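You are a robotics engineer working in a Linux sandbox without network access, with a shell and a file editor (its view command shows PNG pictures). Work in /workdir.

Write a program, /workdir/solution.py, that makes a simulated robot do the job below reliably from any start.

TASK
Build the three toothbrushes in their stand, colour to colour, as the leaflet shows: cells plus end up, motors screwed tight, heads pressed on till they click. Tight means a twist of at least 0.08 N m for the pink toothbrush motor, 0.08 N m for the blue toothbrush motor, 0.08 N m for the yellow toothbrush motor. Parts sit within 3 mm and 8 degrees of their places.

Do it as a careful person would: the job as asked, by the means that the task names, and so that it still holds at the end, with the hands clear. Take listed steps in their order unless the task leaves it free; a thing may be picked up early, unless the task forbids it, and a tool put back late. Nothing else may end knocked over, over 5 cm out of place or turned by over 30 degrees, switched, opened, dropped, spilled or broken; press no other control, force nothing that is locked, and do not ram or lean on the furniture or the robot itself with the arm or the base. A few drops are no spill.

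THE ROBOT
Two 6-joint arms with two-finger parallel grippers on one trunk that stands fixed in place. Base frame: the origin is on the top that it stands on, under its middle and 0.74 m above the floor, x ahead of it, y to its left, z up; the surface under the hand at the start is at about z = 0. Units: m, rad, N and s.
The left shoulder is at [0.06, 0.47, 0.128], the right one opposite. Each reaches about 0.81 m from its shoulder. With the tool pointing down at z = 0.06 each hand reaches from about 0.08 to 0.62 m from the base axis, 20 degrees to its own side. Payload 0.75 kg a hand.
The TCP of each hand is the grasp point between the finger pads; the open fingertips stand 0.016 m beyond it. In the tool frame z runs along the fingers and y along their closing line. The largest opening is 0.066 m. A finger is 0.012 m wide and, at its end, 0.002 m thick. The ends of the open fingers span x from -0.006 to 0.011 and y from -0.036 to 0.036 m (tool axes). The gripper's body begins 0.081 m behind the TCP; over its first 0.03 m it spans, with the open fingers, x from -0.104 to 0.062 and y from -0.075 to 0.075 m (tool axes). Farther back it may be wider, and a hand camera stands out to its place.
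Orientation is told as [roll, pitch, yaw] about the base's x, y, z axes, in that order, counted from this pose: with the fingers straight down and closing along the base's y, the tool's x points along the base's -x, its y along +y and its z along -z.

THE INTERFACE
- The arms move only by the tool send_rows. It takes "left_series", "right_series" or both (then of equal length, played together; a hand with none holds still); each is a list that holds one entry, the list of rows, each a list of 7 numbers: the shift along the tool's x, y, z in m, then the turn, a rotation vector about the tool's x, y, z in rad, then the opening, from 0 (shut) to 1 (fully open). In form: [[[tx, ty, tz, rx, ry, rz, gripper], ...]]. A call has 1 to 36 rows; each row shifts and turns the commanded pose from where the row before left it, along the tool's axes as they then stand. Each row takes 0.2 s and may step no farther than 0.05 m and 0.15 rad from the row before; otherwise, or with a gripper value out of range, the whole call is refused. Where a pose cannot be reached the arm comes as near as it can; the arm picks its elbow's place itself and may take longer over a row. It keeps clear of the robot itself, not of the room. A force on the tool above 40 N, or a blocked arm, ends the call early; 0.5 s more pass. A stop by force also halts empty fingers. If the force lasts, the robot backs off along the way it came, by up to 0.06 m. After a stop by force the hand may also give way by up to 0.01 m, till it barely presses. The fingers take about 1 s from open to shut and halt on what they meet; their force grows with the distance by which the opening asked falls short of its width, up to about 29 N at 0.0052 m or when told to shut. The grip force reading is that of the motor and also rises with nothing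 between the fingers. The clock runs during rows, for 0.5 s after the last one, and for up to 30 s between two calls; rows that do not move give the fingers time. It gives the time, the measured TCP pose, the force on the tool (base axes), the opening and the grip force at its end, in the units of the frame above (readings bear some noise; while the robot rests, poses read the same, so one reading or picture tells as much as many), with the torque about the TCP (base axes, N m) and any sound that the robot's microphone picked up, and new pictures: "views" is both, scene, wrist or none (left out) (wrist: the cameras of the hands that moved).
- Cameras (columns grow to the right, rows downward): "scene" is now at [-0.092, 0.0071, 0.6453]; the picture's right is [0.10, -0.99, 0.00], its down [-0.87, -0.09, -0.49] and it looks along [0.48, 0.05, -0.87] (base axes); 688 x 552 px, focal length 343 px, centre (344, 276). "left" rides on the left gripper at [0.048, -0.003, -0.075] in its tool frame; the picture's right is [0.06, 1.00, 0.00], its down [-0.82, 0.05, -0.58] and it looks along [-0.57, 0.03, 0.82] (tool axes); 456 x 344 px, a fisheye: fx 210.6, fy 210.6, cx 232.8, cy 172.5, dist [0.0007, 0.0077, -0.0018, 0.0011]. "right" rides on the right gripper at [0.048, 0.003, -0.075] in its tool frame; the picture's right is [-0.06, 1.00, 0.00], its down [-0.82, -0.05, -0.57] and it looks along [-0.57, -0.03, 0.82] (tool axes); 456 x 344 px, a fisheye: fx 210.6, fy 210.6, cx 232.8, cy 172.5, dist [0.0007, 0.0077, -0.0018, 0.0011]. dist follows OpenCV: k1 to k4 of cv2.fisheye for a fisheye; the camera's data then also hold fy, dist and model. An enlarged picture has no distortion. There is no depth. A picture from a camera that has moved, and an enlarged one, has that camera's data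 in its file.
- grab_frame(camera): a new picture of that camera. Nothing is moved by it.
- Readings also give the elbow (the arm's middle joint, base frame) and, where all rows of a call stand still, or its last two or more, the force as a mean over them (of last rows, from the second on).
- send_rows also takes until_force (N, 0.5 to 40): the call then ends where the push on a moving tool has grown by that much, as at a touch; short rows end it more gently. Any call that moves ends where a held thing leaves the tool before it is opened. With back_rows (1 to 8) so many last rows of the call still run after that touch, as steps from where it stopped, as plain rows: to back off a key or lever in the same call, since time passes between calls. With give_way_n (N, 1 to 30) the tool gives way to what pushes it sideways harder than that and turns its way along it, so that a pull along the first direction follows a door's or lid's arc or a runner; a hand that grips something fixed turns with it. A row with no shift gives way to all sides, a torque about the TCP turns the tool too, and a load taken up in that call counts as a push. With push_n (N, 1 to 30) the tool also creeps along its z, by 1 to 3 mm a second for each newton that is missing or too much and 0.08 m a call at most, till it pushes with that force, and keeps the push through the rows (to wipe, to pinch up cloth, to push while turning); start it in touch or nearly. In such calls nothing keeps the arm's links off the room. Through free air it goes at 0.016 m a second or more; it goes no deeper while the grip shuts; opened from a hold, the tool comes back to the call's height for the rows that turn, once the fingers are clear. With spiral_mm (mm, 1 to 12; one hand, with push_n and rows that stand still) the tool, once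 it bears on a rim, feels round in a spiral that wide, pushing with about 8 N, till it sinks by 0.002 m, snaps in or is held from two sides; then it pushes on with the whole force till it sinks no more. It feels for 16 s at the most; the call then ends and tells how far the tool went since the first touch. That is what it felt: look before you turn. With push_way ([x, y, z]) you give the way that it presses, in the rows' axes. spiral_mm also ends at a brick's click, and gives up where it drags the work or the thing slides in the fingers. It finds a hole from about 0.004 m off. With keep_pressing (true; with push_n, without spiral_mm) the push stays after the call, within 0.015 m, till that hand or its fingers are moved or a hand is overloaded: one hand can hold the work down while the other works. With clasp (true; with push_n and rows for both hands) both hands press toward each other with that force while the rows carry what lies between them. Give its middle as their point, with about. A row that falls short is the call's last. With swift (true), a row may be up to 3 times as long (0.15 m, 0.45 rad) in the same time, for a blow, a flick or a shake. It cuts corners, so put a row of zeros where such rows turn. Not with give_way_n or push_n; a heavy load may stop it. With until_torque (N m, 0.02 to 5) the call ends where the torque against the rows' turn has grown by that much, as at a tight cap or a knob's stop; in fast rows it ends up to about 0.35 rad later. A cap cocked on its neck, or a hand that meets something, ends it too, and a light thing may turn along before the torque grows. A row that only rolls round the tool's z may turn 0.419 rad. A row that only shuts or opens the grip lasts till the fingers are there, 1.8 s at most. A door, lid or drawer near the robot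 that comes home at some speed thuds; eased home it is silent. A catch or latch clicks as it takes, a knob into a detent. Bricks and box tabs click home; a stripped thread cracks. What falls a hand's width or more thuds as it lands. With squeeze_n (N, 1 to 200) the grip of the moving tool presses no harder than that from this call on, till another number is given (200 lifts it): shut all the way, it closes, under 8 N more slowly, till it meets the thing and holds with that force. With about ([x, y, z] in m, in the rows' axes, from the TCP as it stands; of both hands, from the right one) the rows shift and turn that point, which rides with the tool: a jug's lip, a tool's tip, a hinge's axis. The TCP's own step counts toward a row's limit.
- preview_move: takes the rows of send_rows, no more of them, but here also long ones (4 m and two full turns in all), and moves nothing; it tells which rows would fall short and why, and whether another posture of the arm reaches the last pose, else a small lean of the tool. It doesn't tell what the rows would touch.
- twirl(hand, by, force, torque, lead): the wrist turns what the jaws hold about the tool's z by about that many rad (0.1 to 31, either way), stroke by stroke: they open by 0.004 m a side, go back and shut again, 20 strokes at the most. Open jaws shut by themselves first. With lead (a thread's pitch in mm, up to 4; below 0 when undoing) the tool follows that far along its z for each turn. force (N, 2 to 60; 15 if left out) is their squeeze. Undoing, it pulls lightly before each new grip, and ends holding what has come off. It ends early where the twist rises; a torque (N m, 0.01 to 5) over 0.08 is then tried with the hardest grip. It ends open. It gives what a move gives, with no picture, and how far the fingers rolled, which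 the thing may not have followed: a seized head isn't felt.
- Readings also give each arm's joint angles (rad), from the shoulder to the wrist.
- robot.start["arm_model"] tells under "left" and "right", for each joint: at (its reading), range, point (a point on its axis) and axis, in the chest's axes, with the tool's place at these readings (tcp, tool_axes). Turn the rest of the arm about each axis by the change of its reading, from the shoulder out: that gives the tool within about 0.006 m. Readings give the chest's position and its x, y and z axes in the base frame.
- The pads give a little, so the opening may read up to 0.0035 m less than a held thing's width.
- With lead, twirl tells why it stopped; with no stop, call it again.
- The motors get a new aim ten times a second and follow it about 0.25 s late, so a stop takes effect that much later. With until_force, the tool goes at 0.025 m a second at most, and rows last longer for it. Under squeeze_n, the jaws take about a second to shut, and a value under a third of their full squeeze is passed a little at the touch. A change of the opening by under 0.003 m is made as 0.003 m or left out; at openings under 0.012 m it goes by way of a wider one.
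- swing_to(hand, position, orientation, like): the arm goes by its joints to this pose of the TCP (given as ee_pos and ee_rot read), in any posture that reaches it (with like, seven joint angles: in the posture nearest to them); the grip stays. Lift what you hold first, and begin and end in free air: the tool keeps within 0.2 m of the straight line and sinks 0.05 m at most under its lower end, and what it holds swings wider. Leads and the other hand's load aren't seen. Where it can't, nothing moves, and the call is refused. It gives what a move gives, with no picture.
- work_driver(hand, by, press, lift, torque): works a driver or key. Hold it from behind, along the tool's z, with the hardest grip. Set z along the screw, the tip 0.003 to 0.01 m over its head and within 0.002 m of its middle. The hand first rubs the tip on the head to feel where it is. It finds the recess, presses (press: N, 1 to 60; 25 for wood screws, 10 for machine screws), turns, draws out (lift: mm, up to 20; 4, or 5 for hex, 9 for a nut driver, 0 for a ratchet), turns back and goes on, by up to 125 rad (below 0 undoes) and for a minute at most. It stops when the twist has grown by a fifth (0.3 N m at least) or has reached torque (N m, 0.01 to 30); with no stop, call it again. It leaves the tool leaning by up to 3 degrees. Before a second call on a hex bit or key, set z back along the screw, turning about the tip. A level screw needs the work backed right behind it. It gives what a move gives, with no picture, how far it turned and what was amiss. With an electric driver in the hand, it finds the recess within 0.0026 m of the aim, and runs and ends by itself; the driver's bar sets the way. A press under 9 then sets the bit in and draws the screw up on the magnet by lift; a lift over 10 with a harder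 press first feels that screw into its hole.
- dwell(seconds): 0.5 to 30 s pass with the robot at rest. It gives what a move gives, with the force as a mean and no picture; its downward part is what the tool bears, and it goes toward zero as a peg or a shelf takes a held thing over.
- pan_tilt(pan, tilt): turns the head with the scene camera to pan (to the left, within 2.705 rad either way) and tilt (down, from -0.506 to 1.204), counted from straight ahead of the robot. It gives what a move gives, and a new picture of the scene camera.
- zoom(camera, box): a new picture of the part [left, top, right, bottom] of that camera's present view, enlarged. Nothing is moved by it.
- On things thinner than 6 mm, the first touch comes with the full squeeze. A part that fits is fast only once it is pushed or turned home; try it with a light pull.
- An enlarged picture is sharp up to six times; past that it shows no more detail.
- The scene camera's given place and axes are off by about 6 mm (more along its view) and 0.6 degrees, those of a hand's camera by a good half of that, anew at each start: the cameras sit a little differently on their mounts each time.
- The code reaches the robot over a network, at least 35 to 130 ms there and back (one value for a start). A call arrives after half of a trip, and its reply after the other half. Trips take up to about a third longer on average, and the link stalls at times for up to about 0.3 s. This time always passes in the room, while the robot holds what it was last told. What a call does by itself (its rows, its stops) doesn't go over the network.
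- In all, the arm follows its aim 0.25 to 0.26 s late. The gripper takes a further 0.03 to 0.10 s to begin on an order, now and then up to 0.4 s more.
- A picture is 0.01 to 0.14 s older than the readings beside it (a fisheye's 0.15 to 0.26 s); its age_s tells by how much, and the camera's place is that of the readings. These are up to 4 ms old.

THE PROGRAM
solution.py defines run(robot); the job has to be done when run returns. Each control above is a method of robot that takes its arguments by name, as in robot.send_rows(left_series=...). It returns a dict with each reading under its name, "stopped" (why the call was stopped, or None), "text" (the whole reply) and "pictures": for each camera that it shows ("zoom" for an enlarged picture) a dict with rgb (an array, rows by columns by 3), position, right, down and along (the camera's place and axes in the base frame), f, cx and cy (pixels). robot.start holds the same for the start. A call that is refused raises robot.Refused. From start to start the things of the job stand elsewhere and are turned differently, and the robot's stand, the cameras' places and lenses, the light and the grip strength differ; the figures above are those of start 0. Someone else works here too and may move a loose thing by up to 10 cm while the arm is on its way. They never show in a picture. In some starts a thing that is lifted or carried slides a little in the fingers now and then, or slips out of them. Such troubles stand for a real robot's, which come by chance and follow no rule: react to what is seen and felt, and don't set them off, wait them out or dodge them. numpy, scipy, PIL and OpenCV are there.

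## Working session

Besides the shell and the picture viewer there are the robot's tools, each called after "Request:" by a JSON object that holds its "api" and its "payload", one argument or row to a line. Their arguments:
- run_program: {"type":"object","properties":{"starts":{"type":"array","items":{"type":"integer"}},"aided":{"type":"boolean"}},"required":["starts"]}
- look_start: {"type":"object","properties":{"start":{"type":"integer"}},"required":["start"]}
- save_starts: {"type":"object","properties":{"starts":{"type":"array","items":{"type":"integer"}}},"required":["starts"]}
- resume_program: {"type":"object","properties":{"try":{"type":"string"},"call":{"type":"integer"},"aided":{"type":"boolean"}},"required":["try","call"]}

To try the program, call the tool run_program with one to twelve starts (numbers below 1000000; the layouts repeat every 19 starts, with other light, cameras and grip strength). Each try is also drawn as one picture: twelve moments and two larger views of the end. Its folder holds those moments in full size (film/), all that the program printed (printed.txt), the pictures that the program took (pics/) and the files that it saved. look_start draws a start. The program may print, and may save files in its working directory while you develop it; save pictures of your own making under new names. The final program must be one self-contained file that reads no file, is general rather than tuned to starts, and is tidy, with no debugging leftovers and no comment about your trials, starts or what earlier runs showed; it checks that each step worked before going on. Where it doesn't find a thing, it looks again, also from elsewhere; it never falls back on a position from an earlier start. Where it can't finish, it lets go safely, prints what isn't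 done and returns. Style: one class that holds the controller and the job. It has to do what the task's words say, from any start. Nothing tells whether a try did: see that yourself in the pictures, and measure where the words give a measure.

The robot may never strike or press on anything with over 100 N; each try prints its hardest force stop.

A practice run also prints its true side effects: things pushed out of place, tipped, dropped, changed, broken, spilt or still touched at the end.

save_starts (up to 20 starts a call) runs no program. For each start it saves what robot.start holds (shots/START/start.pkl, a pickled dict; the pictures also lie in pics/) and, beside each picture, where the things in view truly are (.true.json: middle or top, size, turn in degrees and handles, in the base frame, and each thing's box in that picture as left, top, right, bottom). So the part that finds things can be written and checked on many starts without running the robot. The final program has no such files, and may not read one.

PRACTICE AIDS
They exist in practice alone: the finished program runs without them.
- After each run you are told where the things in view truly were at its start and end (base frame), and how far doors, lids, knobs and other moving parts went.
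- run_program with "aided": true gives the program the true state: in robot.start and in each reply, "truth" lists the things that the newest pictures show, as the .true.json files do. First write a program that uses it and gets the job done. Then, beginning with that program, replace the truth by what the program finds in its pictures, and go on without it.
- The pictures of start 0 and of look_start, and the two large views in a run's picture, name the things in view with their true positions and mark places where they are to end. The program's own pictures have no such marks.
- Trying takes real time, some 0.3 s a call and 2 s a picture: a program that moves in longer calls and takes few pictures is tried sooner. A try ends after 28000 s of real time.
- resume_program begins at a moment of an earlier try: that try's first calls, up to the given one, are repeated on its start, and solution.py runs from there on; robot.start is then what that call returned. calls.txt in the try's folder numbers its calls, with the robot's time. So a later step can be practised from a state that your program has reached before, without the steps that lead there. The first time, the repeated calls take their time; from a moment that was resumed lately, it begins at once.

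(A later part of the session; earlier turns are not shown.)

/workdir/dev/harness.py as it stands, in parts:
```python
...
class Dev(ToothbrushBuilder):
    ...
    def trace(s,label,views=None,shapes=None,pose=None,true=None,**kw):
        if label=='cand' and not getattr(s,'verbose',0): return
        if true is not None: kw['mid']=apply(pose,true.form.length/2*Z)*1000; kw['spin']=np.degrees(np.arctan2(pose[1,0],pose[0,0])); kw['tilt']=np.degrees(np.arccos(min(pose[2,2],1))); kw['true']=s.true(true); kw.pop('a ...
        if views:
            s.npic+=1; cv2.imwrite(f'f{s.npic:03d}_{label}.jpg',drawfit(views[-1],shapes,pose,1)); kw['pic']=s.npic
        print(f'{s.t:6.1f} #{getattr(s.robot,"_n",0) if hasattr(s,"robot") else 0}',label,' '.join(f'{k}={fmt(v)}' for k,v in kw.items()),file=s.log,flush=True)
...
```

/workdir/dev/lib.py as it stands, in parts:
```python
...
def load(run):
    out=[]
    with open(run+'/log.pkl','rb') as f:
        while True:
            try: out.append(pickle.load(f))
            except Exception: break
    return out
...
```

```bash
cd /workdir; grep -v -E "travelled|FOUND|clutter" runs/020_start0/trace.txt | cut -c1-330 | sed -n 1,200p
```

```text
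   1.4 #3 eye arm=left hits=87.1 share=0.978 d=[ 2.   1.2  3.8 -1.7  2.5  4.1]
   2.6 #6 eye arm=right hits=81.6 share=0.938 d=[ 4.   2.4  0.3 -3.1  1.6  4.6]
   6.0 #7 EXTRA x={'stopped': None, "left joints allow a turn about the tool's z of": [2.967, -2.967]}
   9.0 #8 EXTRA x={'stopped': None, "right joints allow a turn about the tool's z of": [2.967, -2.967]}
   9.9 #9 EXTRA x={'stopped': None, "left joints allow a turn about the tool's z of": [2.967, -2.967]}
  10.7 #10 EXTRA x={'stopped': None, "right joints allow a turn about the tool's z of": [2.967, -2.967]}
  10.7 #14 scene hits=532 share=0.815 d=[ 0.5 -0.2  0.   0.9  0.5 -1.1]
  10.7 #15 look arm=left hits=63.2 share=0.613 d=[ 16.5  14.2  -5.6  28.9 -38.3  19.6]
  14.6 #16 EXTRA x={'stopped': None, "left joints allow a turn about the tool's z of": [2.269, -3.665]}
  14.6 #19 look arm=left hits=175 share=0.673 d=[ 1.8 -3.4 -0.5  3.2 -8.   3.8]
  17.8 #20 EXTRA x={'stopped': None, "left joints allow a turn about the tool's z of": [2.618, -3.316]}
  17.8 #23 look arm=left hits=287 share=0.726 d=[-0.5  1.4 -2.7  4.3 18.1 -2.9]
  21.0 #24 EXTRA x={'stopped': None, "left joints allow a turn about the tool's z of": [2.967, -2.967]}
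  21.0 #25 look arm=right hits=60 share=0.69 d=[ 23.3  -1.2  -6.4 -34.1 -66.5 -21.2]
  23.9 #26 EXTRA x={'stopped': None, "right joints allow a turn about the tool's z of": [3.491, -2.443]}
  23.9 #29 look arm=right hits=179 share=0.686 d=[-1.1  1.5 -2.8 -7.6  1.  -5.1]
  26.7 #30 EXTRA x={'stopped': None, "right joints allow a turn about the tool's z of": [3.316, -2.618]}
  26.7 #33 look arm=right hits=238 share=0.679 d=[ 0.7 -1.1 -0.1 -5.3 -0.  -1.4]
  30.0 #34 EXTRA x={'stopped': None, "right joints allow a turn about the tool's z of": [2.967, -2.967]}
  41.0 #35 CHECKPOINT what=handle cpu=11.1
  41.0 #35 MOVE part=yellow handle arm=left cost=0.0134 lean=0 w=26 pocket=2 goal=[  0. -62.  26.]
  44.2 #36 EXTRA x={'stopped': None, "left joints allow a turn about the tool's z of": [2.269, -3.665]}
  44.2 #38 look arm=left hits=99 share=0.634 d=[ 1.7  0.2  0.2 -1.5 -7.7  4.8]
  44.2 #38 refit part=yellow handle hits=252 share=0.813 d=[ -0.    0.   -0.1  -2.1  -1.3 -26.7] mid=[ 19.1 162.2  49. ] spin=-11.9 tilt=0.266 true=[ 19. 162.  49.]y-102.0t0 pic=1
  45.5 #39 EXTRA x={'stopped': None, "left joints allow a turn about the tool's z of": [2.269, -3.665]}
  46.6 #40 EXTRA x={'stopped': None, "left joints allow a turn about the tool's z of": [2.269, -3.665]}
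  47.5 #41 EXTRA x={'stopped': None, "left joints allow a turn about the tool's z of": [2.269, -3.665]}
  48.6 #42 EXTRA x={'stopped': None, "left joints allow a turn about the tool's z of": [2.269, -3.665]}
  48.6 #42   near d=[ 0.6  0.4  0.4 -0.8 -0.8  2.2] op=37.8
  49.4 #43 EXTRA x={'stopped': None, "left joints allow a turn about the tool's z of": [2.269, -3.665]}
  50.3 #44 EXTRA x={'stopped': None, "left joints allow a turn about the tool's z of": [2.269, -3.665]}
  51.2 #45 EXTRA x={'stopped': None, "left joints allow a turn about the tool's z of": [2.269, -3.665]}
  52.0 #46 EXTRA x={'stopped': None, "left joints allow a turn about the tool's z of": [2.269, -3.665]}
  52.9 #47 EXTRA x={'stopped': None, "left joints allow a turn about the tool's z of": [2.269, -3.665]}
  52.9 #47   at d=[ 0.2  0.2 -0.5 -0.8  4.1  2.6]
  54.1 #48 EXTRA x={'stopped': None, "left joints allow a turn about the tool's z of": [2.269, -3.665]}
  54.1 #48   shut op=22.2 d=[-0.8 -0.7  0.9 -2.   3.4  2.5]
  55.9 #49 EXTRA x={'stopped': None, "left joints allow a turn about the tool's z of": [2.269, -3.665]}
  58.9 #50 EXTRA x={'stopped': None, "left joints allow a turn about the tool's z of": [2.618, -3.316]}
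  58.9 #52 look arm=left hits=126 share=0.83 d=[-0.7 -0.   0.8  0.6 -2.   0.3]
  58.9 #52 load part=yellow handle hits=178 share=0.585 d=[ -0.1   0.8  -0.3 -18.4   1.6  -2.4] pic=2
  60.2 #53 EXTRA x={'stopped': None, "left joints allow a turn about the tool's z of": [2.618, -3.316]}
  61.0 #54 EXTRA x={'stopped': None, "left joints allow a turn about the tool's z of": [2.618, -3.316]}
  61.9 #55 EXTRA x={'stopped': None, "left joints allow a turn about the tool's z of": [2.618, -3.316]}
  61.9 #55   lined log=[1.4 0.8 0.1] h=2.5
  63.0 #56 EXTRA x={'stopped': None, "left joints allow a turn about the tool's z of": [2.618, -3.316]}
  63.9 #57 EXTRA x={'stopped': None, "left joints allow a turn about the tool's z of": [2.618, -3.316]}
  63.9 #57   sunk d=[ 0.3  0.7 -4.5]
  65.0 #58 EXTRA x={'stopped': None, "left joints allow a turn about the tool's z of": [2.618, -3.316]}
  65.0 #58   lower z=36.5 d=[-0.1 -0.4  4.2] F=[ 3.2 -9.3  0.6]
  66.5 #59 EXTRA x={'stopped': None, "left joints allow a turn about the tool's z of": [2.618, -3.316]}
  66.5 #61 look arm=left hits=119 share=0.772 d=[ 0.1 -0.   0.3  1.1 -1.7  0. ]
  66.5 #61 load part=yellow handle hits=171 share=0.579 d=[-0.2 -0.1  0.   1.4 -4.1 -5. ] pic=3
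  67.8 #62 EXTRA x={'stopped': None, "left joints allow a turn about the tool's z of": [2.618, -3.316]}
  68.6 #63 EXTRA x={'stopped': None, "left joints allow a turn about the tool's z of": [2.618, -3.316]}
  69.5 #64 EXTRA x={'stopped': None, "left joints allow a turn about the tool's z of": [2.618, -3.316]}
  70.4 #65 EXTRA x={'stopped': None, "left joints allow a turn about the tool's z of": [2.618, -3.316]}
  70.4 #65   lined log=[1.  0.8 0.9 0.1] h=2.1
  71.3 #66 EXTRA x={'stopped': None, "left joints allow a turn about the tool's z of": [2.618, -3.316]}
  72.2 #67 EXTRA x={'stopped': None, "left joints allow a turn about the tool's z of": [2.618, -3.316]}
  72.2 #67   sunk d=[-0.1  0.4 -6.2]
  73.3 #68 EXTRA x={'stopped': None, "left joints allow a turn about the tool's z of": [2.618, -3.316]}
  73.3 #68   lower z=34.8 d=[-0.3 -0.4  3.4] F=[  3.7 -10.2   0.1]
  74.4 #69 EXTRA x={'stopped': None, "left joints allow a turn about the tool's z of": [2.618, -3.316]}
  74.4 #69   lower z=29.2 d=[ 0.1 -0.1  3.7] F=[ 2.1 -9.1  0.1]
  75.5 #70 EXTRA x={'stopped': None, "left joints allow a turn about the tool's z of": [2.618, -3.316]}
  75.5 #70   lower z=26 d=[-0.3  0.5  0.3] F=[-1.1  1.8  0.5]
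  76.5 #71 EXTRA x={'stopped': None, "left joints allow a turn about the tool's z of": [2.618, -3.316]}
  76.5 #71   opened d=[-0.5 -0.3 -1.7  0.   0.   0.1]
  78.6 #72 EXTRA x={'stopped': None, "left joints allow a turn about the tool's z of": [2.618, -3.316]}
  78.6 #74 look arm=left hits=156 share=0.701 d=[-0.5  0.5  0.6  2.  -1.3  0.7]
  78.6 #74 refit part=yellow handle hits=219 share=0.813 d=[ -0.1  -0.6  -0.4  -8.6   1.3 -10.6] mid=[ -0.3 -61.9  61. ] spin=-0.486 tilt=0.452 true=[ -1. -62.  61.]y-90.0t0 pic=4
  80.1 #75 CHECKPOINT what=cell cpu=12
  80.1 #75 MOVE part=dry cell arm=left cost=0.467 lean=0 w=14 pocket=2 goal=[  0. -62.  60.]
  83.3 #76 EXTRA x={'stopped': None, "left joints allow a turn about the tool's z of": [3.142, -2.793]}
  83.3 #78 look arm=left hits=100 share=0.668 d=[ 0.7  0.2 -0.6  2.8  0.6  1.5]
  83.3 #78 refit part=dry cell hits=103 share=0.739 d=[  0.1  -0.3  -0.1 -13.4   2.6   0. ] mid=[-27.9 159.1  39. ] spin=8.49e-05 tilt=0.424 true=[-28. 159.  39.]y28.0t0 pic=5
  84.6 #79 EXTRA x={'stopped': None, "left joints allow a turn about the tool's z of": [3.142, -2.967]}
  85.6 #80 EXTRA x={'stopped': None, "left joints allow a turn about the tool's z of": [3.142, -2.967]}
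  86.7 #81 EXTRA x={'stopped': None, "left joints allow a turn about the tool's z of": [3.142, -2.967]}
  86.7 #81   near d=[ 0.2 -0.2  0.1 -0.6  0.9 -1.1] op=26.1
  87.6 #82 EXTRA x={'stopped': None, "left joints allow a turn about the tool's z of": [3.142, -2.967]}
  87.6 #82   at d=[ 0.2 -0.3 -0.5 -0.6  0.7 -2.7]
  88.8 #83 EXTRA x={'stopped': None, "left joints allow a turn about the tool's z of": [3.142, -2.967]}
  88.8 #83   shut op=12.5 d=[ 0.4 -0.1 -1.4  4.9 -4.1  1.2]
  90.5 #84 EXTRA x={'stopped': None, "left joints allow a turn about the tool's z of": [3.142, -2.967]}
  95.6 #85 EXTRA x={'stopped': None, "left joints allow a turn about the tool's z of": [5.061, -0.873]}
  95.6 #87 look arm=left hits=109 share=0.543 d=[ 0.3 -1.2  0.2  0.9 -7.2 -3.2]
  95.6 #87 load part=dry cell hits=112 share=0.665 d=[-0.3  0.4  0.6 -8.  -0.1  2.2] pic=6
  95.6 #87 refit part=yellow handle hits=94.8 share=0.839 d=[ 0.1  0.8  0.2  7.2  0.2 -3.7] mid=[ -0.2 -61.3  61.1] spin=-0.697 tilt=0.252 true=[ -1. -62.  61.]y-90.0t0 pic=7
  96.9 #88 EXTRA x={'stopped': None, "left joints allow a turn about the tool's z of": [5.061, -0.873]}
  97.9 #89 EXTRA x={'stopped': None, "left joints allow a turn about the tool's z of": [5.061, -0.873]}
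  98.7 #90 EXTRA x={'stopped': None, "left joints allow a turn about the tool's z of": [5.061, -0.873]}
  99.6 #91 EXTRA x={'stopped': None, "left joints allow a turn about the tool's z of": [5.061, -0.873]}
 100.5 #92 EXTRA x={'stopped': None, "left joints allow a turn about the tool's z of": [5.061, -0.873]}
 100.5 #92   lined log=[2.1 0.6 1.6 2.  0.5] h=9.62
 101.3 #93 EXTRA x={'stopped': None, "left joints allow a turn about the tool's z of": [5.061, -0.873]}
 102.4 #94 EXTRA x={'stopped': None, "left joints allow a turn about the tool's z of": [5.061, -0.873]}
 102.4 #94   sunk d=[ 0.1  0.7 -1.1]
 103.6 #95 EXTRA x={'stopped': None, "left joints allow a turn about the tool's z of": [5.061, -0.873]}
 103.6 #97 look arm=left hits=106 share=0.533 d=[ 0.2  0.3  0.1  3.4 -4.3  0.4]
 103.6 #97 load part=dry cell hits=109 share=0.677 d=[ -1.6   0.7  -0.4 -16.4 -35.4   2.5] pic=8
 103.6 #97 refit part=yellow handle hits=103 share=0.832 d=[ 0.2 -0.1  0.   1.   0.3 -2.7] mid=[ -0.  -61.4  61.2] spin=-0.85 tilt=0.28 true=[  0. -62.  61.]y-91.0t0 pic=9
 104.9 #98 EXTRA x={'stopped': None, "left joints allow a turn about the tool's z of": [5.061, -0.873]}
 105.8 #99 EXTRA x={'stopped': None, "left joints allow a turn about the tool's z of": [5.061, -0.873]}
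 106.7 #100 EXTRA x={'stopped': None, "left joints allow a turn about the tool's z of": [5.061, -0.873]}
 107.5 #101 EXTRA x={'stopped': None, "left joints allow a turn about the tool's z of": [5.061, -0.873]}
 107.5 #101   lined log=[0.9 1.2 0.6 0.2] h=4.79
 108.4 #102 EXTRA x={'stopped': None, "left joints allow a turn about the tool's z of": [5.061, -0.873]}
 109.3 #103 EXTRA x={'stopped': None, "left joints allow a turn about the tool's z of": [5.061, -0.873]}
 109.3 #103   sunk d=[ 0.8  0.8 -4.7]
 110.3 #104 EXTRA x={'stopped': None, "left joints allow a turn about the tool's z of": [5.061, -0.873]}
 110.3 #104   lower z=82.3 d=[ 0.1 -0.  -0.4] F=[ 3.1 -8.9  1.6]
 111.4 #105 EXTRA x={'stopped': None, "left joints allow a turn about the tool's z of": [5.061, -0.873]}
 111.4 #105   lower z=72.9 d=[-0.1 -0.1 -1.1] F=[ 0.3 -0.6  2.1]
 112.5 #106 EXTRA x={'stopped': None, "left joints allow a turn about the tool's z of": [5.061, -0.873]}
 112.5 #106   lower z=62.8 d=[-0.2 -0.4 -1.8] F=[ 0.1 -1.2  1.5]
 113.3 #107 EXTRA x={'stopped': None, "left joints allow a turn about the tool's z of": [5.061, -0.873]}
 113.3 #107   lower z=60 d=[-0.2 -0.4 -2.1] F=[ 0.3 -1.2  2.2]
 114.3 #108 EXTRA x={'stopped': None, "left joints allow a turn about the tool's z of": [5.061, -0.873]}
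 114.3 #108   opened d=[ 0.5  0.3 -0.4  1.4 -2.8 -2. ]
 116.4 #109 EXTRA x={'stopped': None, "left joints allow a turn about the tool's z of": [5.061, -0.873]}
 116.4 #111 look arm=left hits=128 share=0.59 d=[ 0.2  0.3 -0.1  4.2 -6.7  3.1]
 116.4 #111 refit part=dry cell hits=22.9 share=0.449 d=[-0.1 -0.1 -0.7  2.9 -3.1 -1.3] mid=[ -0.1 -62.1  82.2] spin=105 tilt=0.0621 true=[ -1. -62.  82.]y133.0t0 pic=10
 117.9 #112 CHECKPOINT what=motor cpu=13
 117.9 #112 MOVE part=yellow motor arm=right cost=4.07 lean=72 w=8 pocket=2 goal=[  0. -62.  94.]
 123.7 #113 EXTRA x={'stopped': None, "left joints allow a turn about the tool's z of": [2.967, -2.967]}
 129.0 #114 EXTRA x={'stopped': None, "right joints allow a turn about the tool's z of": [0.698, -5.236]}
 129.0 #116 look arm=right hits=51 share=0.629 d=[ 2.6  0.   1.2 11.1  1.2 -8.8]
 129.0 #116 refit part=yellow motor hits=187 share=0.886 d=[0.1 1.1 1.5 8.  1.7 2. ] mid=[  35.9 -198.6   27. ] spin=99.8 tilt=89.8 true=[  36. -200.   26.]y-168.0t90 pic=11
 130.5 #117 CHECKPOINT what=motor cpu=14.4
 130.5 #117 MOVE part=yellow motor arm=right cost=3.67 lean=72 w=8 pocket=2 goal=[  0. -62.  94.]
 132.8 #118 EXTRA x={'stopped': None, "right joints allow a turn about the tool's z of": [0.698, -5.236]}
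 132.8 #120 look arm=right hits=54.9 share=0.63 d=[-0.   0.1  0.2 -0.3  2.  -1.3]
 132.8 #120 refit part=yellow motor hits=189 share=0.915 d=[-0.1 -0.1  0.   0.2  0.   0.7] mid=[  35.8 -198.7   27. ] spin=99.9 tilt=89.8 true=[  36. -200.   26.]y-168.0t90 pic=12
 134.5 #121 EXTRA x={'stopped': None, "right joints allow a turn about the tool's z of": [0.698, -5.236]}
 135.6 #122 EXTRA x={'stopped': None, "right joints allow a turn about the tool's z of": [0.698, -5.236]}
 136.4 #123 EXTRA x={'stopped': None, "right joints allow a turn about the tool's z of": [0.698, -5.236]}
 137.5 #124 EXTRA x={'stopped': None, "right joints allow a turn about the tool's z of": [0.698, -5.236]}
 137.5 #124   near d=[ 0.7 -0.2  1.1  1.6 -1.3  0.3] op=14.4
 138.4 #125 EXTRA x={'stopped': None, "right joints allow a turn about the tool's z of": [0.698, -5.236]}
 138.4 #125   at d=[-0.3 -0.3 -0.6  1.9  2.8 -3.4]
 139.4 #126 EXTRA x={'stopped': None, "right joints allow a turn about the tool's z of": [0.698, -5.236]}
 139.4 #126   shut op=6.6 d=[-1.1 -0.8 -2.4 -5.4  5.2 -2.8]
 141.1 #127 EXTRA x={'stopped': None, "right joints allow a turn about the tool's z of": [0.698, -5.236]}
 149.1 #128 EXTRA x={'stopped': None, "right joints allow a turn about the tool's z of": [2.094, -4.014]}
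 150.9 #129 EXTRA x={'stopped': None, "right joints allow a turn about the tool's z of": [1.92, -4.189]}
 150.9 #131 look arm=right hits=57.7 share=0.608 d=[-0.8 -0.8  0.5 -1.1  6.3 -1.4]
 150.9 #131 load part=yellow motor hits=54.7 share=0.542 d=[ 0.1 -0.5 -0.1  1.4 -3.4  6.9] pic=13
 150.9 #131 refit part=yellow handle hits=23.9 share=0.498 d=[  0.1  -0.3   0.   -0.9 -13.2  -4.7] mid=[ -0.4 -61.7  61.2] spin=-1.12 tilt=0.492 true=[  0. -62.  61.]y-91.0t0 pic=14
 152.2 #132 EXTRA x={'stopped': None, "right joints allow a turn about the tool's z of": [1.92, -4.014]}
 153.1 #133 EXTRA x={'stopped': None, "right joints allow a turn about the tool's z of": [1.92, -4.014]}
 153.1 #133   lined log=[0.7 0.3] h=5.35
 153.9 #134 EXTRA x={'stopped': None, "right joints allow a turn about the tool's z of": [1.92, -4.014]}
 154.8 #135 EXTRA x={'stopped': None, "right joints allow a turn about the tool's z of": [1.92, -4.014]}
 154.8 #135   sunk d=[-0.5 -0.4 -4.6]
 155.9 #136 EXTRA x={'stopped': None, "right joints allow a turn about the tool's z of": [1.92, -4.014]}
 155.9 #136   lower z=94 d=[-0.6  0.5  1.1] F=[ 1.6 -1.9  3.9]
 156.9 #137 EXTRA x={'stopped': None, "right joints allow a turn about the tool's z of": [1.92, -4.014]}
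 156.9 #137   opened d=[-0.3  0.5 -0.4  1.6 -1.8 -0.7]
 159.0 #138 EXTRA x={'stopped': None, "right joints allow a turn about the tool's z of": [1.92, -4.014]}
 159.0 #140 look arm=right hits=103 share=0.708 d=[-0.1 -0.2  0.5 -0.  -0.3 -0.5]
 159.0 #140 refit part=yellow motor hits=162 share=0.782 d=[ 0.4 -1.  -0.2  2.9  2.4  5.2] mid=[  0.3 -62.2 135.9] spin=105 tilt=0.578 true=[  0. -62. 135.]y-91.0t0 pic=15
 160.5 #141 CHECKPOINT what=motor cpu=16.1
 160.5 #141 SCREW arm=right cost=0.0104
 166.6 #142 EXTRA x={'stopped': None, "right joints allow a turn about the tool's z of": [3.142, -2.967]}
 166.6 #144 look arm=right hits=159 share=0.656 d=[  0.4   0.1  -0.   -0.9 -11.6  -0.7]
 166.6 #144 refit part=yellow motor hits=111 share=0.585 d=[ -0.3   0.5  -0.7   4.9  -9.2 -10.7] mid=[ -0.4 -61.9 135.2] spin=105 tilt=0.614 true=[  0. -62. 135.]y-91.0t0 pic=16
 168.1 #145 EXTRA x={'stopped': None, "right joints allow a turn about the tool's z of": [3.142, -2.967]}
 169.9 #146 EXTRA x={'stopped': None, "right joints allow a turn about the tool's z of": [3.142, -2.967]}
 170.8 #147 EXTRA x={'stopped': None, "right joints allow a turn about the tool's z of": [3.142, -2.967]}
 171.6 #148 EXTRA x={'stopped': None, "right joints allow a turn about the tool's z of": [3.142, -2.967]}
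 172.6 #149 EXTRA x={'stopped': None, "right joints allow a turn about the tool's z of": [3.142, -2.967]}
 173.4 #150 EXTRA x={'stopped': None, "right joints allow a turn about the tool's z of": [3.142, -2.967]}
 245.8 #151 twirled d=[    0.5    -1.4   -14.1    16.4    34.9 -2771.6] op=65.9 x={'stopped': None, 'fingers rolled': 15.359, 'strokes': 6} text=t: 245.8
left_ee_pos: [0.2361, 0.2583, 0.2667]
left_ee_rot: [0.028, 0.103, -0.867]
left_contact_force: [0.6, -0.3, 0.3]
left_mean force: [0.05, -0.19, -0.09]
left_ft_torque: [0.0, 0.06, -0.02]
left_opening: 0.0257
left_gripper_force: 0.1
left_joint angles: [0.894, -0.202, 0.0, 1.67, -0.026, 1.78, 0.
 248.1 #152 EXTRA x={'stopped': None, "right joints allow a turn about the tool's z of": [0.349, -5.76]}
 256.6 #154 EXTRA x={'stopped': None, "right joints allow a turn about the tool's z of": [3.142, -2.967]}
 256.6 #156 look arm=right hits=162 share=0.646 d=[  0.7   0.2   0.3  -0.  -10.5   0.4]
 256.6 #156 refit part=yellow motor hits=97.5 share=0.574 d=[ 0.7 -0.2  1.2  3.7  0.1 -2.6] mid=[  0.3 -62.3 130.2] spin=104 tilt=0.825 true=[  0. -62. 130.]y117.0t0 pic=17
 258.2 #157 CHECKPOINT what=ring cpu=16.6
 258.2 #157 MOVE part=yellow ring arm=right cost=0.781 lean=0 w=18 pocket=2 goal=[  0. -62. 150.]
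 262.8 #158 EXTRA x={'stopped': None, "right joints allow a turn about the tool's z of": [2.094, -3.84]}
 262.8 #160 look arm=right hits=34.2 share=0.815 d=[-0.1 -1.2 -1.5 -2.   2.1 -4.2]
 262.8 #160 refit part=yellow ring hits=117 share=0.777 d=[  0.4  -0.7  -1.5   3.7 -14.8   0. ] mid=[ -59.5 -247.9   16.4] spin=-0.00137 tilt=0.842 true=[ -60. -247.   18.]y-90.0t0 pic=18
 264.0 #161 EXTRA x={'stopped': None, "right joints allow a turn about the tool's z of": [2.094, -4.014]}
 265.1 #162 EXTRA x={'stopped': None, "right joints allow a turn about the tool's z of": [2.094, -4.014]}
 266.2 #163 EXTRA x={'stopped': None, "right joints allow a turn about the tool's z of": [2.094, -4.014]}
 266.2 #163   near d=[ 0.1 -0.6  0.1 -1.6  0.5 -1.9] op=30
 267.0 #164 EXTRA x={'stopped': None, "right joints allow a turn about the tool's z of": [2.094, -4.014]}
 267.0 #164   at d=[-0.1  0.2 -0.7  3.2 -3.   2.5]
 268.2 #165 EXTRA x={'stopped': None, "right joints allow a turn about the tool's z of": [2.094, -4.014]}
 268.2 #165   shut op=15.6 d=[-0.2 -0.3 -1.3  1.  -1.6  8.5]
```

```bash
cd /workdir; cat > dev/tv.sh <<'E'
#!/bin/bash
# tv.sh run [from_t [to_t]] : compact trace
awk -v a=${2:-0} -v b=${3:-99999} '($1+0>=a && $1+0<=b && $2 ~ /^#/)' runs/$1/trace.txt | grep -v -E "EXTRA x=\{'stopped': None, \"(left|right) joints allow a turn about the tool's z of\": \[[-0-9., ]*\]\}|FOUND|clutter${X:+|$X}" | sed -E "s/\"(left|right) joints allow a turn about the tool's z of\": \[[-0-9., ]*\],? ?//; s/'stopped': None,? ?//; s/ +/ /g" | cut -c1-${W:-220}
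E
chmod +x dev/tv.sh; X=travelled dev/tv.sh 020_start0 268; python3 - <<'E'
import sys; sys.path.insert(0,'dev')
from lib import load
L=load('runs/020_start0')
for e in L:
    if e[1]=='twirl': print(e[2]); print(e[3]['text'])
E
```

```text
 268.2 #165 shut op=15.6 d=[-0.2 -0.3 -1.3 1. -1.6 8.5]
 275.1 #169 look arm=right hits=107 share=0.637 d=[ 1.5 0.4 1. 1.5 -15.1 0.9]
 275.1 #169 load part=yellow ring hits=104 share=0.603 d=[-0.8 -0.1 1.3 2.9 0. -0.9] pic=19
 275.1 #169 refit part=yellow motor hits=72.5 share=0.529 d=[-0.3 -0.4 -0.1 -0.8 9.1 -4.2] mid=[ 0.5 -62.7 130.1] spin=104 tilt=0.905 true=[ 0. -62. 130.]y117.0t0 pic=20
 277.4 #171 lined log=[1.3 0.3] h=6.5
 279.1 #173 sunk d=[ 0.6 0.3 -4.9]
 280.2 #174 lower z=156 d=[-1.1 0.3 1. ] F=[2.8 6.1 2. ]
 281.2 #175 lower z=150 d=[-0.7 1. 1.4] F=[3. 6.1 1.4]
 282.7 #176 opened d=[ 0.1 0.2 -0.3 2.4 -1.5 -0.2]
 284.7 #179 look arm=right hits=176 share=0.737 d=[ -0. -0. 1. -0.4 -13.2 2.2]
 284.7 #179 refit part=yellow ring hits=54.7 share=0.659 d=[ 0.9 0.5 -5.1 -2.4 8.7 -3. ] mid=[ 1. -61.7 150.3] spin=89.8 tilt=0.452 true=[ 1. -62. 153.]y-7.0t0 pic=21
 286.2 #180 CHECKPOINT what=head cpu=17.2
 286.2 #180 MOVE part=yellow head arm=right cost=1.16 lean=12 w=14 pocket=2 goal=[ 0. -62. 156.]
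 295.3 #184 look arm=right hits=41.6 share=0.799 d=[ 0.5 -0.5 -2.5 -0. -0.9 -1. ]
 295.3 #184 refit part=yellow head hits=122 share=0.603 d=[-0.2 -0.5 0.6 -3.8 4.2 6.2] mid=[ 0. -135.5 52.4] spin=-0.26 tilt=0.537 true=[ -2. -135. 52.]y-90.0t0 pic=22
 300.3 #187 near d=[-1.5 0.4 -1.2 0.7 1.7 2.8] op=25.7
 304.6 #192 at d=[ 0.1 0.1 0.1 0.3 -0.4 -4.8]
 305.6 #193 shut op=12.9 d=[ 0.5 0.1 0.1 -1.9 1.7 -11.3]
 310.6 #197 look arm=right hits=116 share=0.775 d=[ 0.1 -0.3 0.4 2.5 -6.2 3.2]
 310.6 #197 load part=yellow head hits=159 share=0.416 d=[ -0.1 -0.4 0.6 14.4 -5.9 -13.9] pic=23
 310.6 #197 load part=yellow head hits=159 share=0.415 d=[ -0.1 -0.4 0.6 14.4 -5.8 -14.1] pic=24
 310.6 #197 refit part=yellow motor hits=17.9 share=0.381 d=[ 0.1 -0.1 0. 0.4 6.2 -1. ] mid=[ 0.8 -62.8 130.1] spin=104 tilt=1.14 true=[ 0. -62. 130.]y117.0t0 pic=25
 312.4 #200 look arm=right hits=122 share=0.816 d=[-0.3 0.4 0.5 2.8 -6.4 2.2]
 312.4 #200 load part=yellow head hits=152 share=0.397 d=[-0.1 -0.3 0.6 11.9 -5. -5.4] pic=26
 312.4 #200 load part=yellow head hits=156 share=0.407 d=[-0.1 -0.3 0.6 12.1 -5.2 -6.2] pic=27
 312.4 #200 refit part=yellow motor hits=18.3 share=0.389 d=[ 0.2 0.1 0. -1.4 7.1 0.2] mid=[ 0.9 -62.6 130.1] spin=104 tilt=1.12 true=[ 0. -62. 130.]y117.0t0 pic=28
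 314.1 #201 lined log=[0.3] h=5.49
 315.9 #203 sunk d=[ 0.3 0.9 -3.3]
 316.8 #204 lower z=162 d=[0.3 0.9 4.1] F=[1.1 5.1 3.4]
 318.0 #207 look arm=right hits=117 share=0.783 d=[ 0.3 -0.4 0.3 0. -5.1 0.5]
 318.0 #207 load part=yellow head hits=153 share=0.402 d=[-0.1 -0.4 0.7 13.7 -4.4 -5.9] pic=29
 318.0 #207 load part=yellow head hits=153 share=0.403 d=[-0.1 -0.4 0.7 13.7 -4.3 -5.9] pic=30
 318.0 #207 refit part=yellow motor hits=19.4 share=0.44 d=[ 0.3 1.4 -0. -16.4 4.4 0.9] mid=[ 1. -60.6 130.1] spin=104 tilt=0.737 true=[ 0. -62. 130.]y117.0t0 pic=31
 319.8 #210 look arm=right hits=120 share=0.803 d=[ 0.6 0.1 0.2 0.9 -4.7 -0.1]
 319.8 #210 load part=yellow head hits=158 share=0.414 d=[ -0.1 -0.4 0.6 15.8 -5.9 -11.6] pic=32
 319.8 #210 load part=yellow head hits=157 share=0.411 d=[ -0.1 -0.4 0.6 16.1 -5.9 -12.5] pic=33
 319.8 #210 refit part=yellow motor hits=19.3 share=0.402 d=[ 0.2 0.2 0. -1.7 1.8 0.6] mid=[ 0.8 -62.4 130.1] spin=104 tilt=0.885 true=[ 0. -62. 130.]y117.0t0 pic=34
 326.9 #217 lined log=[1.2 1.2 1.2 1. 0.5 0.7 0.2] h=3.74
 328.6 #219 sunk d=[ 0.2 1.3 -3.5]
 329.5 #220 lower z=162 d=[-0.7 1. 3.9] F=[1.9 4.9 3. ]
 330.6 #221 press at=[ 1. -63. 166.] F=[0.6 0. 4.8] x={} trim=[ 3.8 6.9 -0.7 -0.9 5.3 6.2]
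 331.6 #222 press at=[ -0.1 -64.2 163.9] F=[-1.7 -2.2 4.5] x={} trim=[ 2.4 7.6 -1.2 0.3 0.7 3.3]
 332.7 #223 press at=[ 0.7 -62.4 163.4] F=[-0.4 -1. 5.5] x={} trim=[ 2.3 6.9 4.2 -1.4 -2.1 1.9]
 333.7 #224 press at=[ 2.5 -60.9 162.4] F=[ 1. 1.8 11.4] x={} trim=[2.6 6. 7.7 0.7 6.6 0.3]
 334.8 #225 press at=[ -0.1 -64.1 162.4] F=[1.6 4.6 3.3] x={} trim=[ 2.4 9.9 8.9 -1. 0.3 4.6]
 336.0 #226 press at=[ 0.7 -63.1 161.9] F=[-0.2 -1.3 10.2] x={} trim=[ 2.7 14.7 6.3 -2.6 4.6 4.2]
 336.8 #227 press at=[ 1.2 -62. 161.9] F=[-1.6 -3.6 7.9] x={} trim=[ 3.2 15.6 10.4 -4.1 6. 3.8]
 338.0 #228 EXTRA x={'heard': 'snap'}
 338.0 #228 press at=[ 0.8 -63.7 157.8] F=[-0.3 0.2 9.9] x={'heard': 'snap'} trim=[ 4.3 12.5 8.6 -5.4 5.6 3.8]
 339.1 #229 press at=[ 0.5 -64.3 158. ] F=[1.7 2.7 4.9] x={} trim=[ 2.9 21.4 2.5 -1.8 9. 4.6]
 340.1 #230 press at=[ 1.9 -60.8 157.6] F=[-0.7 -3.3 9. ] x={} trim=[ 3. 16.6 13.8 -1.8 7.4 5. ]
 341.2 #231 press at=[ 0.2 -64.6 157.8] F=[1.4 4.3 8.7] x={} trim=[ 2.3 24.4 9.9 -0.4 6.5 2.2]
 342.2 #232 press at=[ 1.7 -60.8 157.5] F=[-1.6 -2.2 12.6] x={} trim=[ 2.1 21.1 19.1 -0.7 7.5 0.4]
 344.1 #234 opened d=[ 0.1 0.1 0. 0. -0. 0. ]
 346.8 #237 look arm=right hits=119 share=0.559 d=[-0.1 -0.1 -0. 1.5 -1.8 -0.9]
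 346.8 #237 refit part=yellow head hits=29.8 share=0.15 d=[-0.4 0.4 3.1 -4.2 -4. -6.3] mid=[ 1.5 -59.5 198.6] spin=-0.353 tilt=0.429 true=[ -2. -63. 195.]y-90.0t1 pic=35
 348.3 #238 CHECKPOINT what=head cpu=18.7
{'hand': 'right', 'by': 25, 'force': 15, 'torque': 0.11, 'lead': 2}
t: 245.8
left_ee_pos: [0.2361, 0.2583, 0.2667]
left_ee_rot: [0.028, 0.103, -0.867]
left_contact_force: [0.6, -0.3, 0.3]
left_mean force: [0.05, -0.19, -0.09]
left_ft_torque: [0.0, 0.06, -0.02]
left_opening: 0.0257
left_gripper_force: 0.1
left_joint angles: [0.894, -0.202, 0.0, 1.67, -0.026, 1.78, 0.021]
left_elbow: [0.0587, 0.4721, 0.434]
right_ee_pos: [0.2301, -0.039, 0.1163]
right_ee_rot: [0.052, 0.014, -1.471]
right_contact_force: [-0.1, -0.3, 0.1]
right_mean force: [-0.21, -1.01, -0.2]
right_ft_torque: [-0.04, 0.03, -0.02]
right_opening: 0.0659
right_gripper_force: 0.0
right_joint angles: [1.213, 0.372, 0.0, 1.436, -0.044, 1.299, 2.693]
right_elbow: [0.118, -0.3159, 0.3861]
chest position: [0.0001, 0.0001, 0.1279]
chest axes: [[1.0, 0.0, 0.0], [0.0, 1.0, 0.0], [0.0, 0.0, 1.0]]
head pan, tilt: [0.103, 1.063]
fingers rolled: 15.359
strokes: 6
```

```bash
cd /workdir; ls runs/020_start0 | grep -v "^f0"; X="travelled|look" dev/tv.sh 020_start4 30 330
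```

```text
calls.txt
ck
film
film.png
log.pkl
moves.pkl
pics
printed.txt
solution.py
trace.txt
 39.6 #35 CHECKPOINT what=handle cpu=11.4
 39.6 #35 MOVE part=yellow handle arm=right cost=0.0319 lean=0 w=26 pocket=2 goal=[ 0. -62. 26.]
 42.7 #38 refit part=yellow handle hits=286 share=0.917 d=[ 0.5 -0.1 0.3 2.5 -6.7 -28.4] mid=[75.3 -1.2 49.1] spin=54.8 tilt=0.0717 true=[75. -1. 49.]y-35.0t0 pic=1
 48.4 #44 near d=[0.5 0.6 0.7 1.8 5.2 2.7] op=38
 52.6 #49 at d=[ 2. 0.2 3. 7. -3. -1.8]
 52.6 #49 shut op=38 d=[ 2. 0.2 3. 7. -3. -1.8]
 56.2 #52 CHECKPOINT what=handle cpu=11.8
 56.2 #52 MOVE part=yellow handle arm=right cost=0.0319 lean=0 w=26 pocket=2 goal=[ 0. -62. 26.]
 57.5 #55 refit part=yellow handle hits=283 share=0.905 d=[-0.2 0.1 0.1 0.3 -1. 0.2] mid=[75.1 -1.1 49.3] spin=54.8 tilt=0.0703 true=[75. -1. 49.]y-35.0t0 pic=2
 61.4 #58 near d=[ 0.2 -0.1 -0.1 -3. -3.8 -5.2] op=38
 65.6 #63 at d=[ 0.5 -0.6 1.5 4.3 3.2 -6.6]
 66.8 #64 shut op=22.3 d=[ 0.4 -1. 2. 4.8 4.1 -8.6]
 72.1 #68 load part=yellow handle hits=181 share=0.673 d=[ -0.3 0.9 -0.1 -18.1 3.9 7.2] pic=3
 74.8 #71 lined log=[1.2 1.3 0.3] h=3.99
 76.5 #73 sunk d=[ 0.3 0.1 -4.7]
 77.5 #74 lower z=36.3 d=[-0.4 -0.2 1.8] F=[ 1.7 3.8 -0.5]
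 78.5 #75 lower z=29.1 d=[-0.2 -0. 0.7] F=[1. 0.7 2. ]
 79.3 #76 lower z=26 d=[-0.2 -0.2 1. ] F=[0.1 1.3 1.8]
 80.4 #77 opened d=[-0.3 -1.2 -1.8 -2. -0.1 -0.2]
 82.4 #80 refit part=yellow handle hits=219 share=0.858 d=[-0.1 -0.4 -0.5 -1.3 4.6 -1.8] mid=[ -0.1 -62.6 61.4] spin=-0.249 tilt=0.314 true=[ 0. -63. 61.]y-90.0t0 pic=4
 83.8 #81 CHECKPOINT what=cell cpu=12.5
 83.8 #81 MOVE part=dry cell arm=right cost=0.358 lean=0 w=14 pocket=2 goal=[ 0. -62. 60.]
 87.0 #84 refit part=dry cell hits=95.3 share=0.607 d=[-0.4 0.2 0.1 5.1 -0.4 0. ] mid=[-78. 60.1 39.6] spin=4.59e-05 tilt=0.215 true=[-78. 60. 39.]y127.0t0 pic=5
 92.6 #90 near d=[-0.8 -0.6 -3.2 -2.7 2.4 -5.5] op=26.1
 95.1 #93 at d=[ 0.2 -0. -0.6 0.5 2.3 4.3]
 96.3 #94 shut op=12.5 d=[-0. -0.7 -2.6 -6.6 3.5 4.4]
 103.2 #98 load part=dry cell hits=104 share=0.599 d=[-0.4 0.2 0.2 -5.7 -0.4 0.1] pic=6
 103.2 #98 refit part=yellow handle hits=93.6 share=0.821 d=[ 0.2 -0.2 0.1 0.1 -1.6 -6.4] mid=[ -0. -62.7 61.5] spin=-0.614 tilt=0.223 true=[ 0. -63. 61.]y-90.0t0 pic=7
 107.8 #103 lined log=[2. 0.5 0.9 1. 0.5] h=3.47
 109.4 #105 sunk d=[-0. 0.1 -5.8]
 110.6 #106 lower z=81.2 d=[-1.2 0.6 -0.1] F=[1.7 5.2 0.2]
 111.6 #107 lower z=72.1 d=[-0.1 -0.9 -0.4] F=[0.7 0.3 1.7]
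 112.7 #108 lower z=62.7 d=[ 0.2 -1. -0.4] F=[1.3 1.2 1.3]
 113.5 #109 lower z=60 d=[-0. -0.8 -0.6] F=[-0.1 0.9 2.6]
 114.5 #110 opened d=[-0.1 -0.1 -0.2 -0. -0. -0. ]
 116.5 #113 refit part=dry cell hits=24.4 share=0.443 d=[ 0.2 0.2 -2.1 -9.5 1. 2.6] mid=[ 0.3 -63. 82.3] spin=15 tilt=0.678 true=[ 0. -63. 82.]y139.0t0 pic=8
 117.9 #114 CHECKPOINT what=motor cpu=13.4
 117.9 #114 MOVE part=yellow motor arm=right cost=1.89 lean=72 w=25 pocket=2 goal=[ 0. -62. 94.]
 121.5 #117 refit part=yellow motor hits=153 share=0.914 d=[-1.6 2. 2.2 5.5 -8.7 3.9] mid=[ 72.9 -207.4 27.1] spin=-168 tilt=89.4 true=[ 73. -207. 27.]y122.0t90 pic=9
 125.5 #121 near d=[-0.2 -0.9 1. -0.2 -1.3 -5.1] op=37.4
 128.8 #125 at d=[ 0.4 0.2 -0. -2.7 -3.2 0.6]
 130.0 #126 shut op=23.5 d=[-0.1 0.2 -0.5 -1.9 -2.7 0.8]
 139.3 #130 load part=yellow motor hits=91.7 share=0.573 d=[ -0. -0.1 -0.4 2.4 -16.3 3.6] pic=10
 139.3 #130 refit part=yellow handle hits=32.4 share=0.635 d=[-0.2 0.4 0.1 -3.2 -1.5 0. ] mid=[ -0.2 -62.2 61.6] spin=-0.613 tilt=0.264 true=[ 0. -62. 61.]y-90.0t0 pic=11
 141.4 #132 lined log=[1.3 0.5] h=4.53
 143.2 #134 sunk d=[-0.1 0.8 -5.5]
 144.3 #135 lower z=94 d=[0.2 2.5 2.1] F=[0.5 0.6 2.8]
 145.3 #136 opened d=[ 0.1 0.1 -1. 0.5 0.2 -0.2]
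 147.3 #139 refit part=yellow motor hits=15.7 share=0.091 d=[ 0.7 0.7 1.8 -9.4 8.7 -0.8] mid=[ 1. -58.6 138.9] spin=15 tilt=0.414 true=[ 8. -45. 132.]y-151.0t29 pic=12
 148.7 #140 CHECKPOINT what=motor cpu=14.1
 148.7 #140 SCREW arm=right cost=0.00495
 158.1 #144 refit part=yellow motor hits=28 share=0.134 d=[ 1.2 -0. -0.2 -2.3 11. -1.5] mid=[ 1.6 -59.6 136.9] spin=15 tilt=0.424 true=[ 8. -45. 132.]y-151.0t29 pic=13
 178.9 #148 STOP why=the grip shut on nothing
 178.9 #148 twirled d=[ 1.2 1.4 -0.4 0.3 -1.3 286.8] op=0 x={'stopped': 'the grip shut on nothing', 'fingers rolled': 0.663, 'strokes': 1} text=t: 178.9
 184.2 #153 refit part=yellow motor hits=6.62 share=0.0404 d=[ 0.6 0.8 0.3 -10. 6.8 0.7] mid=[ 0.8 -58.5 129.3] spin=15.1 tilt=0.382 true=[106. -60. 18.]y3.0t92 pic=14
 185.6 #154 CHECKPOINT what=ring cpu=14.5
 185.6 #154 MOVE part=yellow ring arm=right cost=1.34 lean=12 w=18 pocket=2 goal=[ 0. -62. 150.]
 191.3 #157 refit part=yellow ring hits=136 share=0.894 d=[-0.2 0.2 -1. 7.2 9.2 0. ] mid=[ -38.2 -214.8 17.2] spin=0.00228 tilt=0.695 true=[ -38. -215. 18.]y-74.0t0 pic=15
 195.3 #161 near d=[-1.5 1.3 0.8 1.9 -2.3 -5. ] op=29.9
 196.1 #162 at d=[-0.3 -0.4 0. -1. -0. 0.8]
 197.3 #163 shut op=15.4 d=[-0. -1.4 -0.3 -5.4 0.8 12.7]
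 204.2 #167 load part=yellow ring hits=120 share=0.637 d=[ 0.6 -0. -0.4 1.1 -27. -0.1] pic=16
 204.2 #167 refit part=yellow motor hits=4.38 share=0.0729 d=[ 0.4 0.6 0. -8.5 9.5 0.4] mid=[ 0.7 -58.7 129. ] spin=15.1 tilt=0.413 true=[106. -60. 18.]y3.0t92 pic=17
 209.5 #173 lined log=[0.9 1.4 0.7 0.6 1.4 0.3] h=5.72
 211.1 #175 sunk d=[ 1.6 1.3 -5.2]
 212.1 #176 lower z=156 d=[1.9 0.6 2.2] F=[1.3 6.7 1.4]
 213.2 #177 lower z=150 d=[ 1.1 -0. 1.8] F=[1.8 6.3 0.8]
 214.2 #178 opened d=[-0.7 0.3 0.1 1.9 0.1 -2.1]
 216.2 #181 refit part=yellow ring hits=2.99 share=0.0225 d=[-0.2 0.8 -0. -6.6 -1.6 0.4] mid=[ 0.7 -59. 155.8] spin=-74.9 tilt=0.192 true=[-24. 14. 54.]y-151.0t180 pic=18
 217.6 #182 CHECKPOINT what=head cpu=15.2
 217.6 #182 MOVE part=yellow head arm=right cost=1.67 lean=36 w=14 pocket=2 goal=[ 0. -62. 156.]
 223.6 #185 refit part=yellow head hits=209 share=0.66 d=[-0.6 0. 0.2 -0.7 0.7 -9.6] mid=[ -0.3 -135. 52.1] spin=0.077 tilt=0.4 true=[ -2. -135. 52.]y-90.0t0 pic=19
 228.1 #188 near d=[ 0.1 0.1 -0.7 1.1 2.1 2.1] op=26.4
 232.2 #193 at d=[ 0.3 -1.3 -0.5 -2.6 -0.2 3.8]
 233.2 #194 shut op=13 d=[ 0.1 -0.8 -0. -4.8 -7.3 3. ]
 238.1 #198 load part=yellow head hits=42.1 share=0.165 d=[ 0.4 -0.1 -0.7 -6.8 21.6 3.5] pic=20
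 238.1 #198 load part=yellow head hits=41.6 share=0.177 d=[ 0.1 0.2 -0.5 -56. 1.9 -34.3] pic=21
 238.1 #198 refit part=yellow motor hits=8.53 share=0.194 d=[ 0.3 -0.2 0. 1.3 5.9 0. ] mid=[ 0.5 -59.9 129. ] spin=15.1 tilt=0.332 true=[106. -60. 18.]y3.0t92 pic=22
 239.7 #201 load part=yellow head hits=44.4 share=0.177 d=[ 0.1 0.2 -0.5 -25.1 5.5 8.8] pic=23
 239.7 #201 load part=yellow head hits=49 share=0.208 d=[ 0. 0.3 -0.5 -58.4 -0.2 -28.4] pic=24
 239.7 #201 refit part=yellow motor hits=8.85 share=0.216 d=[ 0.8 0.1 0. -2.1 13.3 0.1] mid=[ 1.3 -59.5 129. ] spin=15.1 tilt=0.556 true=[106. -60. 18.]y3.0t92 pic=25
 245.4 #207 lined log=[1.3 1.2 1.1 2. 1. 0.4] h=6.88
 247.1 #209 sunk d=[ 0.2 2.4 -4.9]
 247.9 #210 lower z=162 d=[-0.3 -0.3 2. ] F=[-0.1 5.3 0.8]
 248.9 #211 press at=[ -0.3 -59.5 161.9] F=[-0.8 -3.9 -0.6] x={} trim=[-2.6 -3.5 0.3 3.9 1.5 -5.6]
 249.9 #212 press at=[ 0.4 -60.2 160.1] F=[-0.6 0.5 1.3] x={} trim=[-0.2 -0.8 -1.8 2.6 4.7 -1.2]
 251.0 #213 press at=[ 0.2 -60. 159.5] F=[-0.2 -0.9 0.6] x={} trim=[ 0.2 2. -1.2 3.8 3.9 2.7]
 252.0 #214 press at=[ -0.2 -59.4 158.1] F=[0. 0.6 1.5] x={} trim=[-0.5 1.1 1.6 4.6 1.9 2.5]
 253.0 #215 press at=[ -0.4 -59.8 154.4] F=[ 0.2 -0.3 1.1] x={} trim=[-1.4 -4. 2. 5.3 -0.3 -6. ]
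 254.0 #216 press at=[ 0.2 -60.8 154.8] F=[-0.3 5.8 0.2] x={} trim=[ 1.5 0.7 5.7 0.5 -5.7 3.1]
 255.1 #217 press at=[ -1.1 -59.3 151.2] F=[-0.3 1.7 1.3] x={} trim=[-2.3 0.2 -0.6 4.9 1.4 -2.1]
 256.1 #218 press at=[ -0.1 -59.4 149.2] F=[0.4 0.8 2.6] x={} trim=[-3.5 -1.1 -0.1 7.9 1. -7.2]
 257.1 #219 press at=[ 0.3 -60.3 147.3] F=[-1.2 0.9 2.6] x={} trim=[ 1.5 -0.4 2.7 -0.4 0.1 1.1]
 258.1 #220 press at=[ -0.4 -59.6 145.7] F=[0.5 1.2 2. ] x={} trim=[ 2.7 -2.5 8.4 -5. -4.3 10.2]
 259.1 #221 press at=[ -1.1 -59.6 143.8] F=[ 0.1 -0.1 2.1] x={} trim=[-0.9 -2.7 7.7 -2.1 -5.2 4.4]
 260.2 #222 press at=[ 0.7 -60.7 140.6] F=[-0.9 -0.2 1.8] x={} trim=[ 0.1 -2.7 2.2 1.6 -2.6 0.5]
 262.0 #224 opened d=[ 0.1 -0.2 -0.3 -0.8 -0. -0.6]
 264.4 #227 refit part=yellow head hits=16.4 share=0.0668 d=[ 0.5 1.2 0.3 -12.6 4.8 -0.1] mid=[ 1.8 -58.9 178.4] spin=-0.133 tilt=0.705 true=[ -5. -66. 144.]y-90.0t4 pic=26
 265.9 #228 CHECKPOINT what=head cpu=16.3
```

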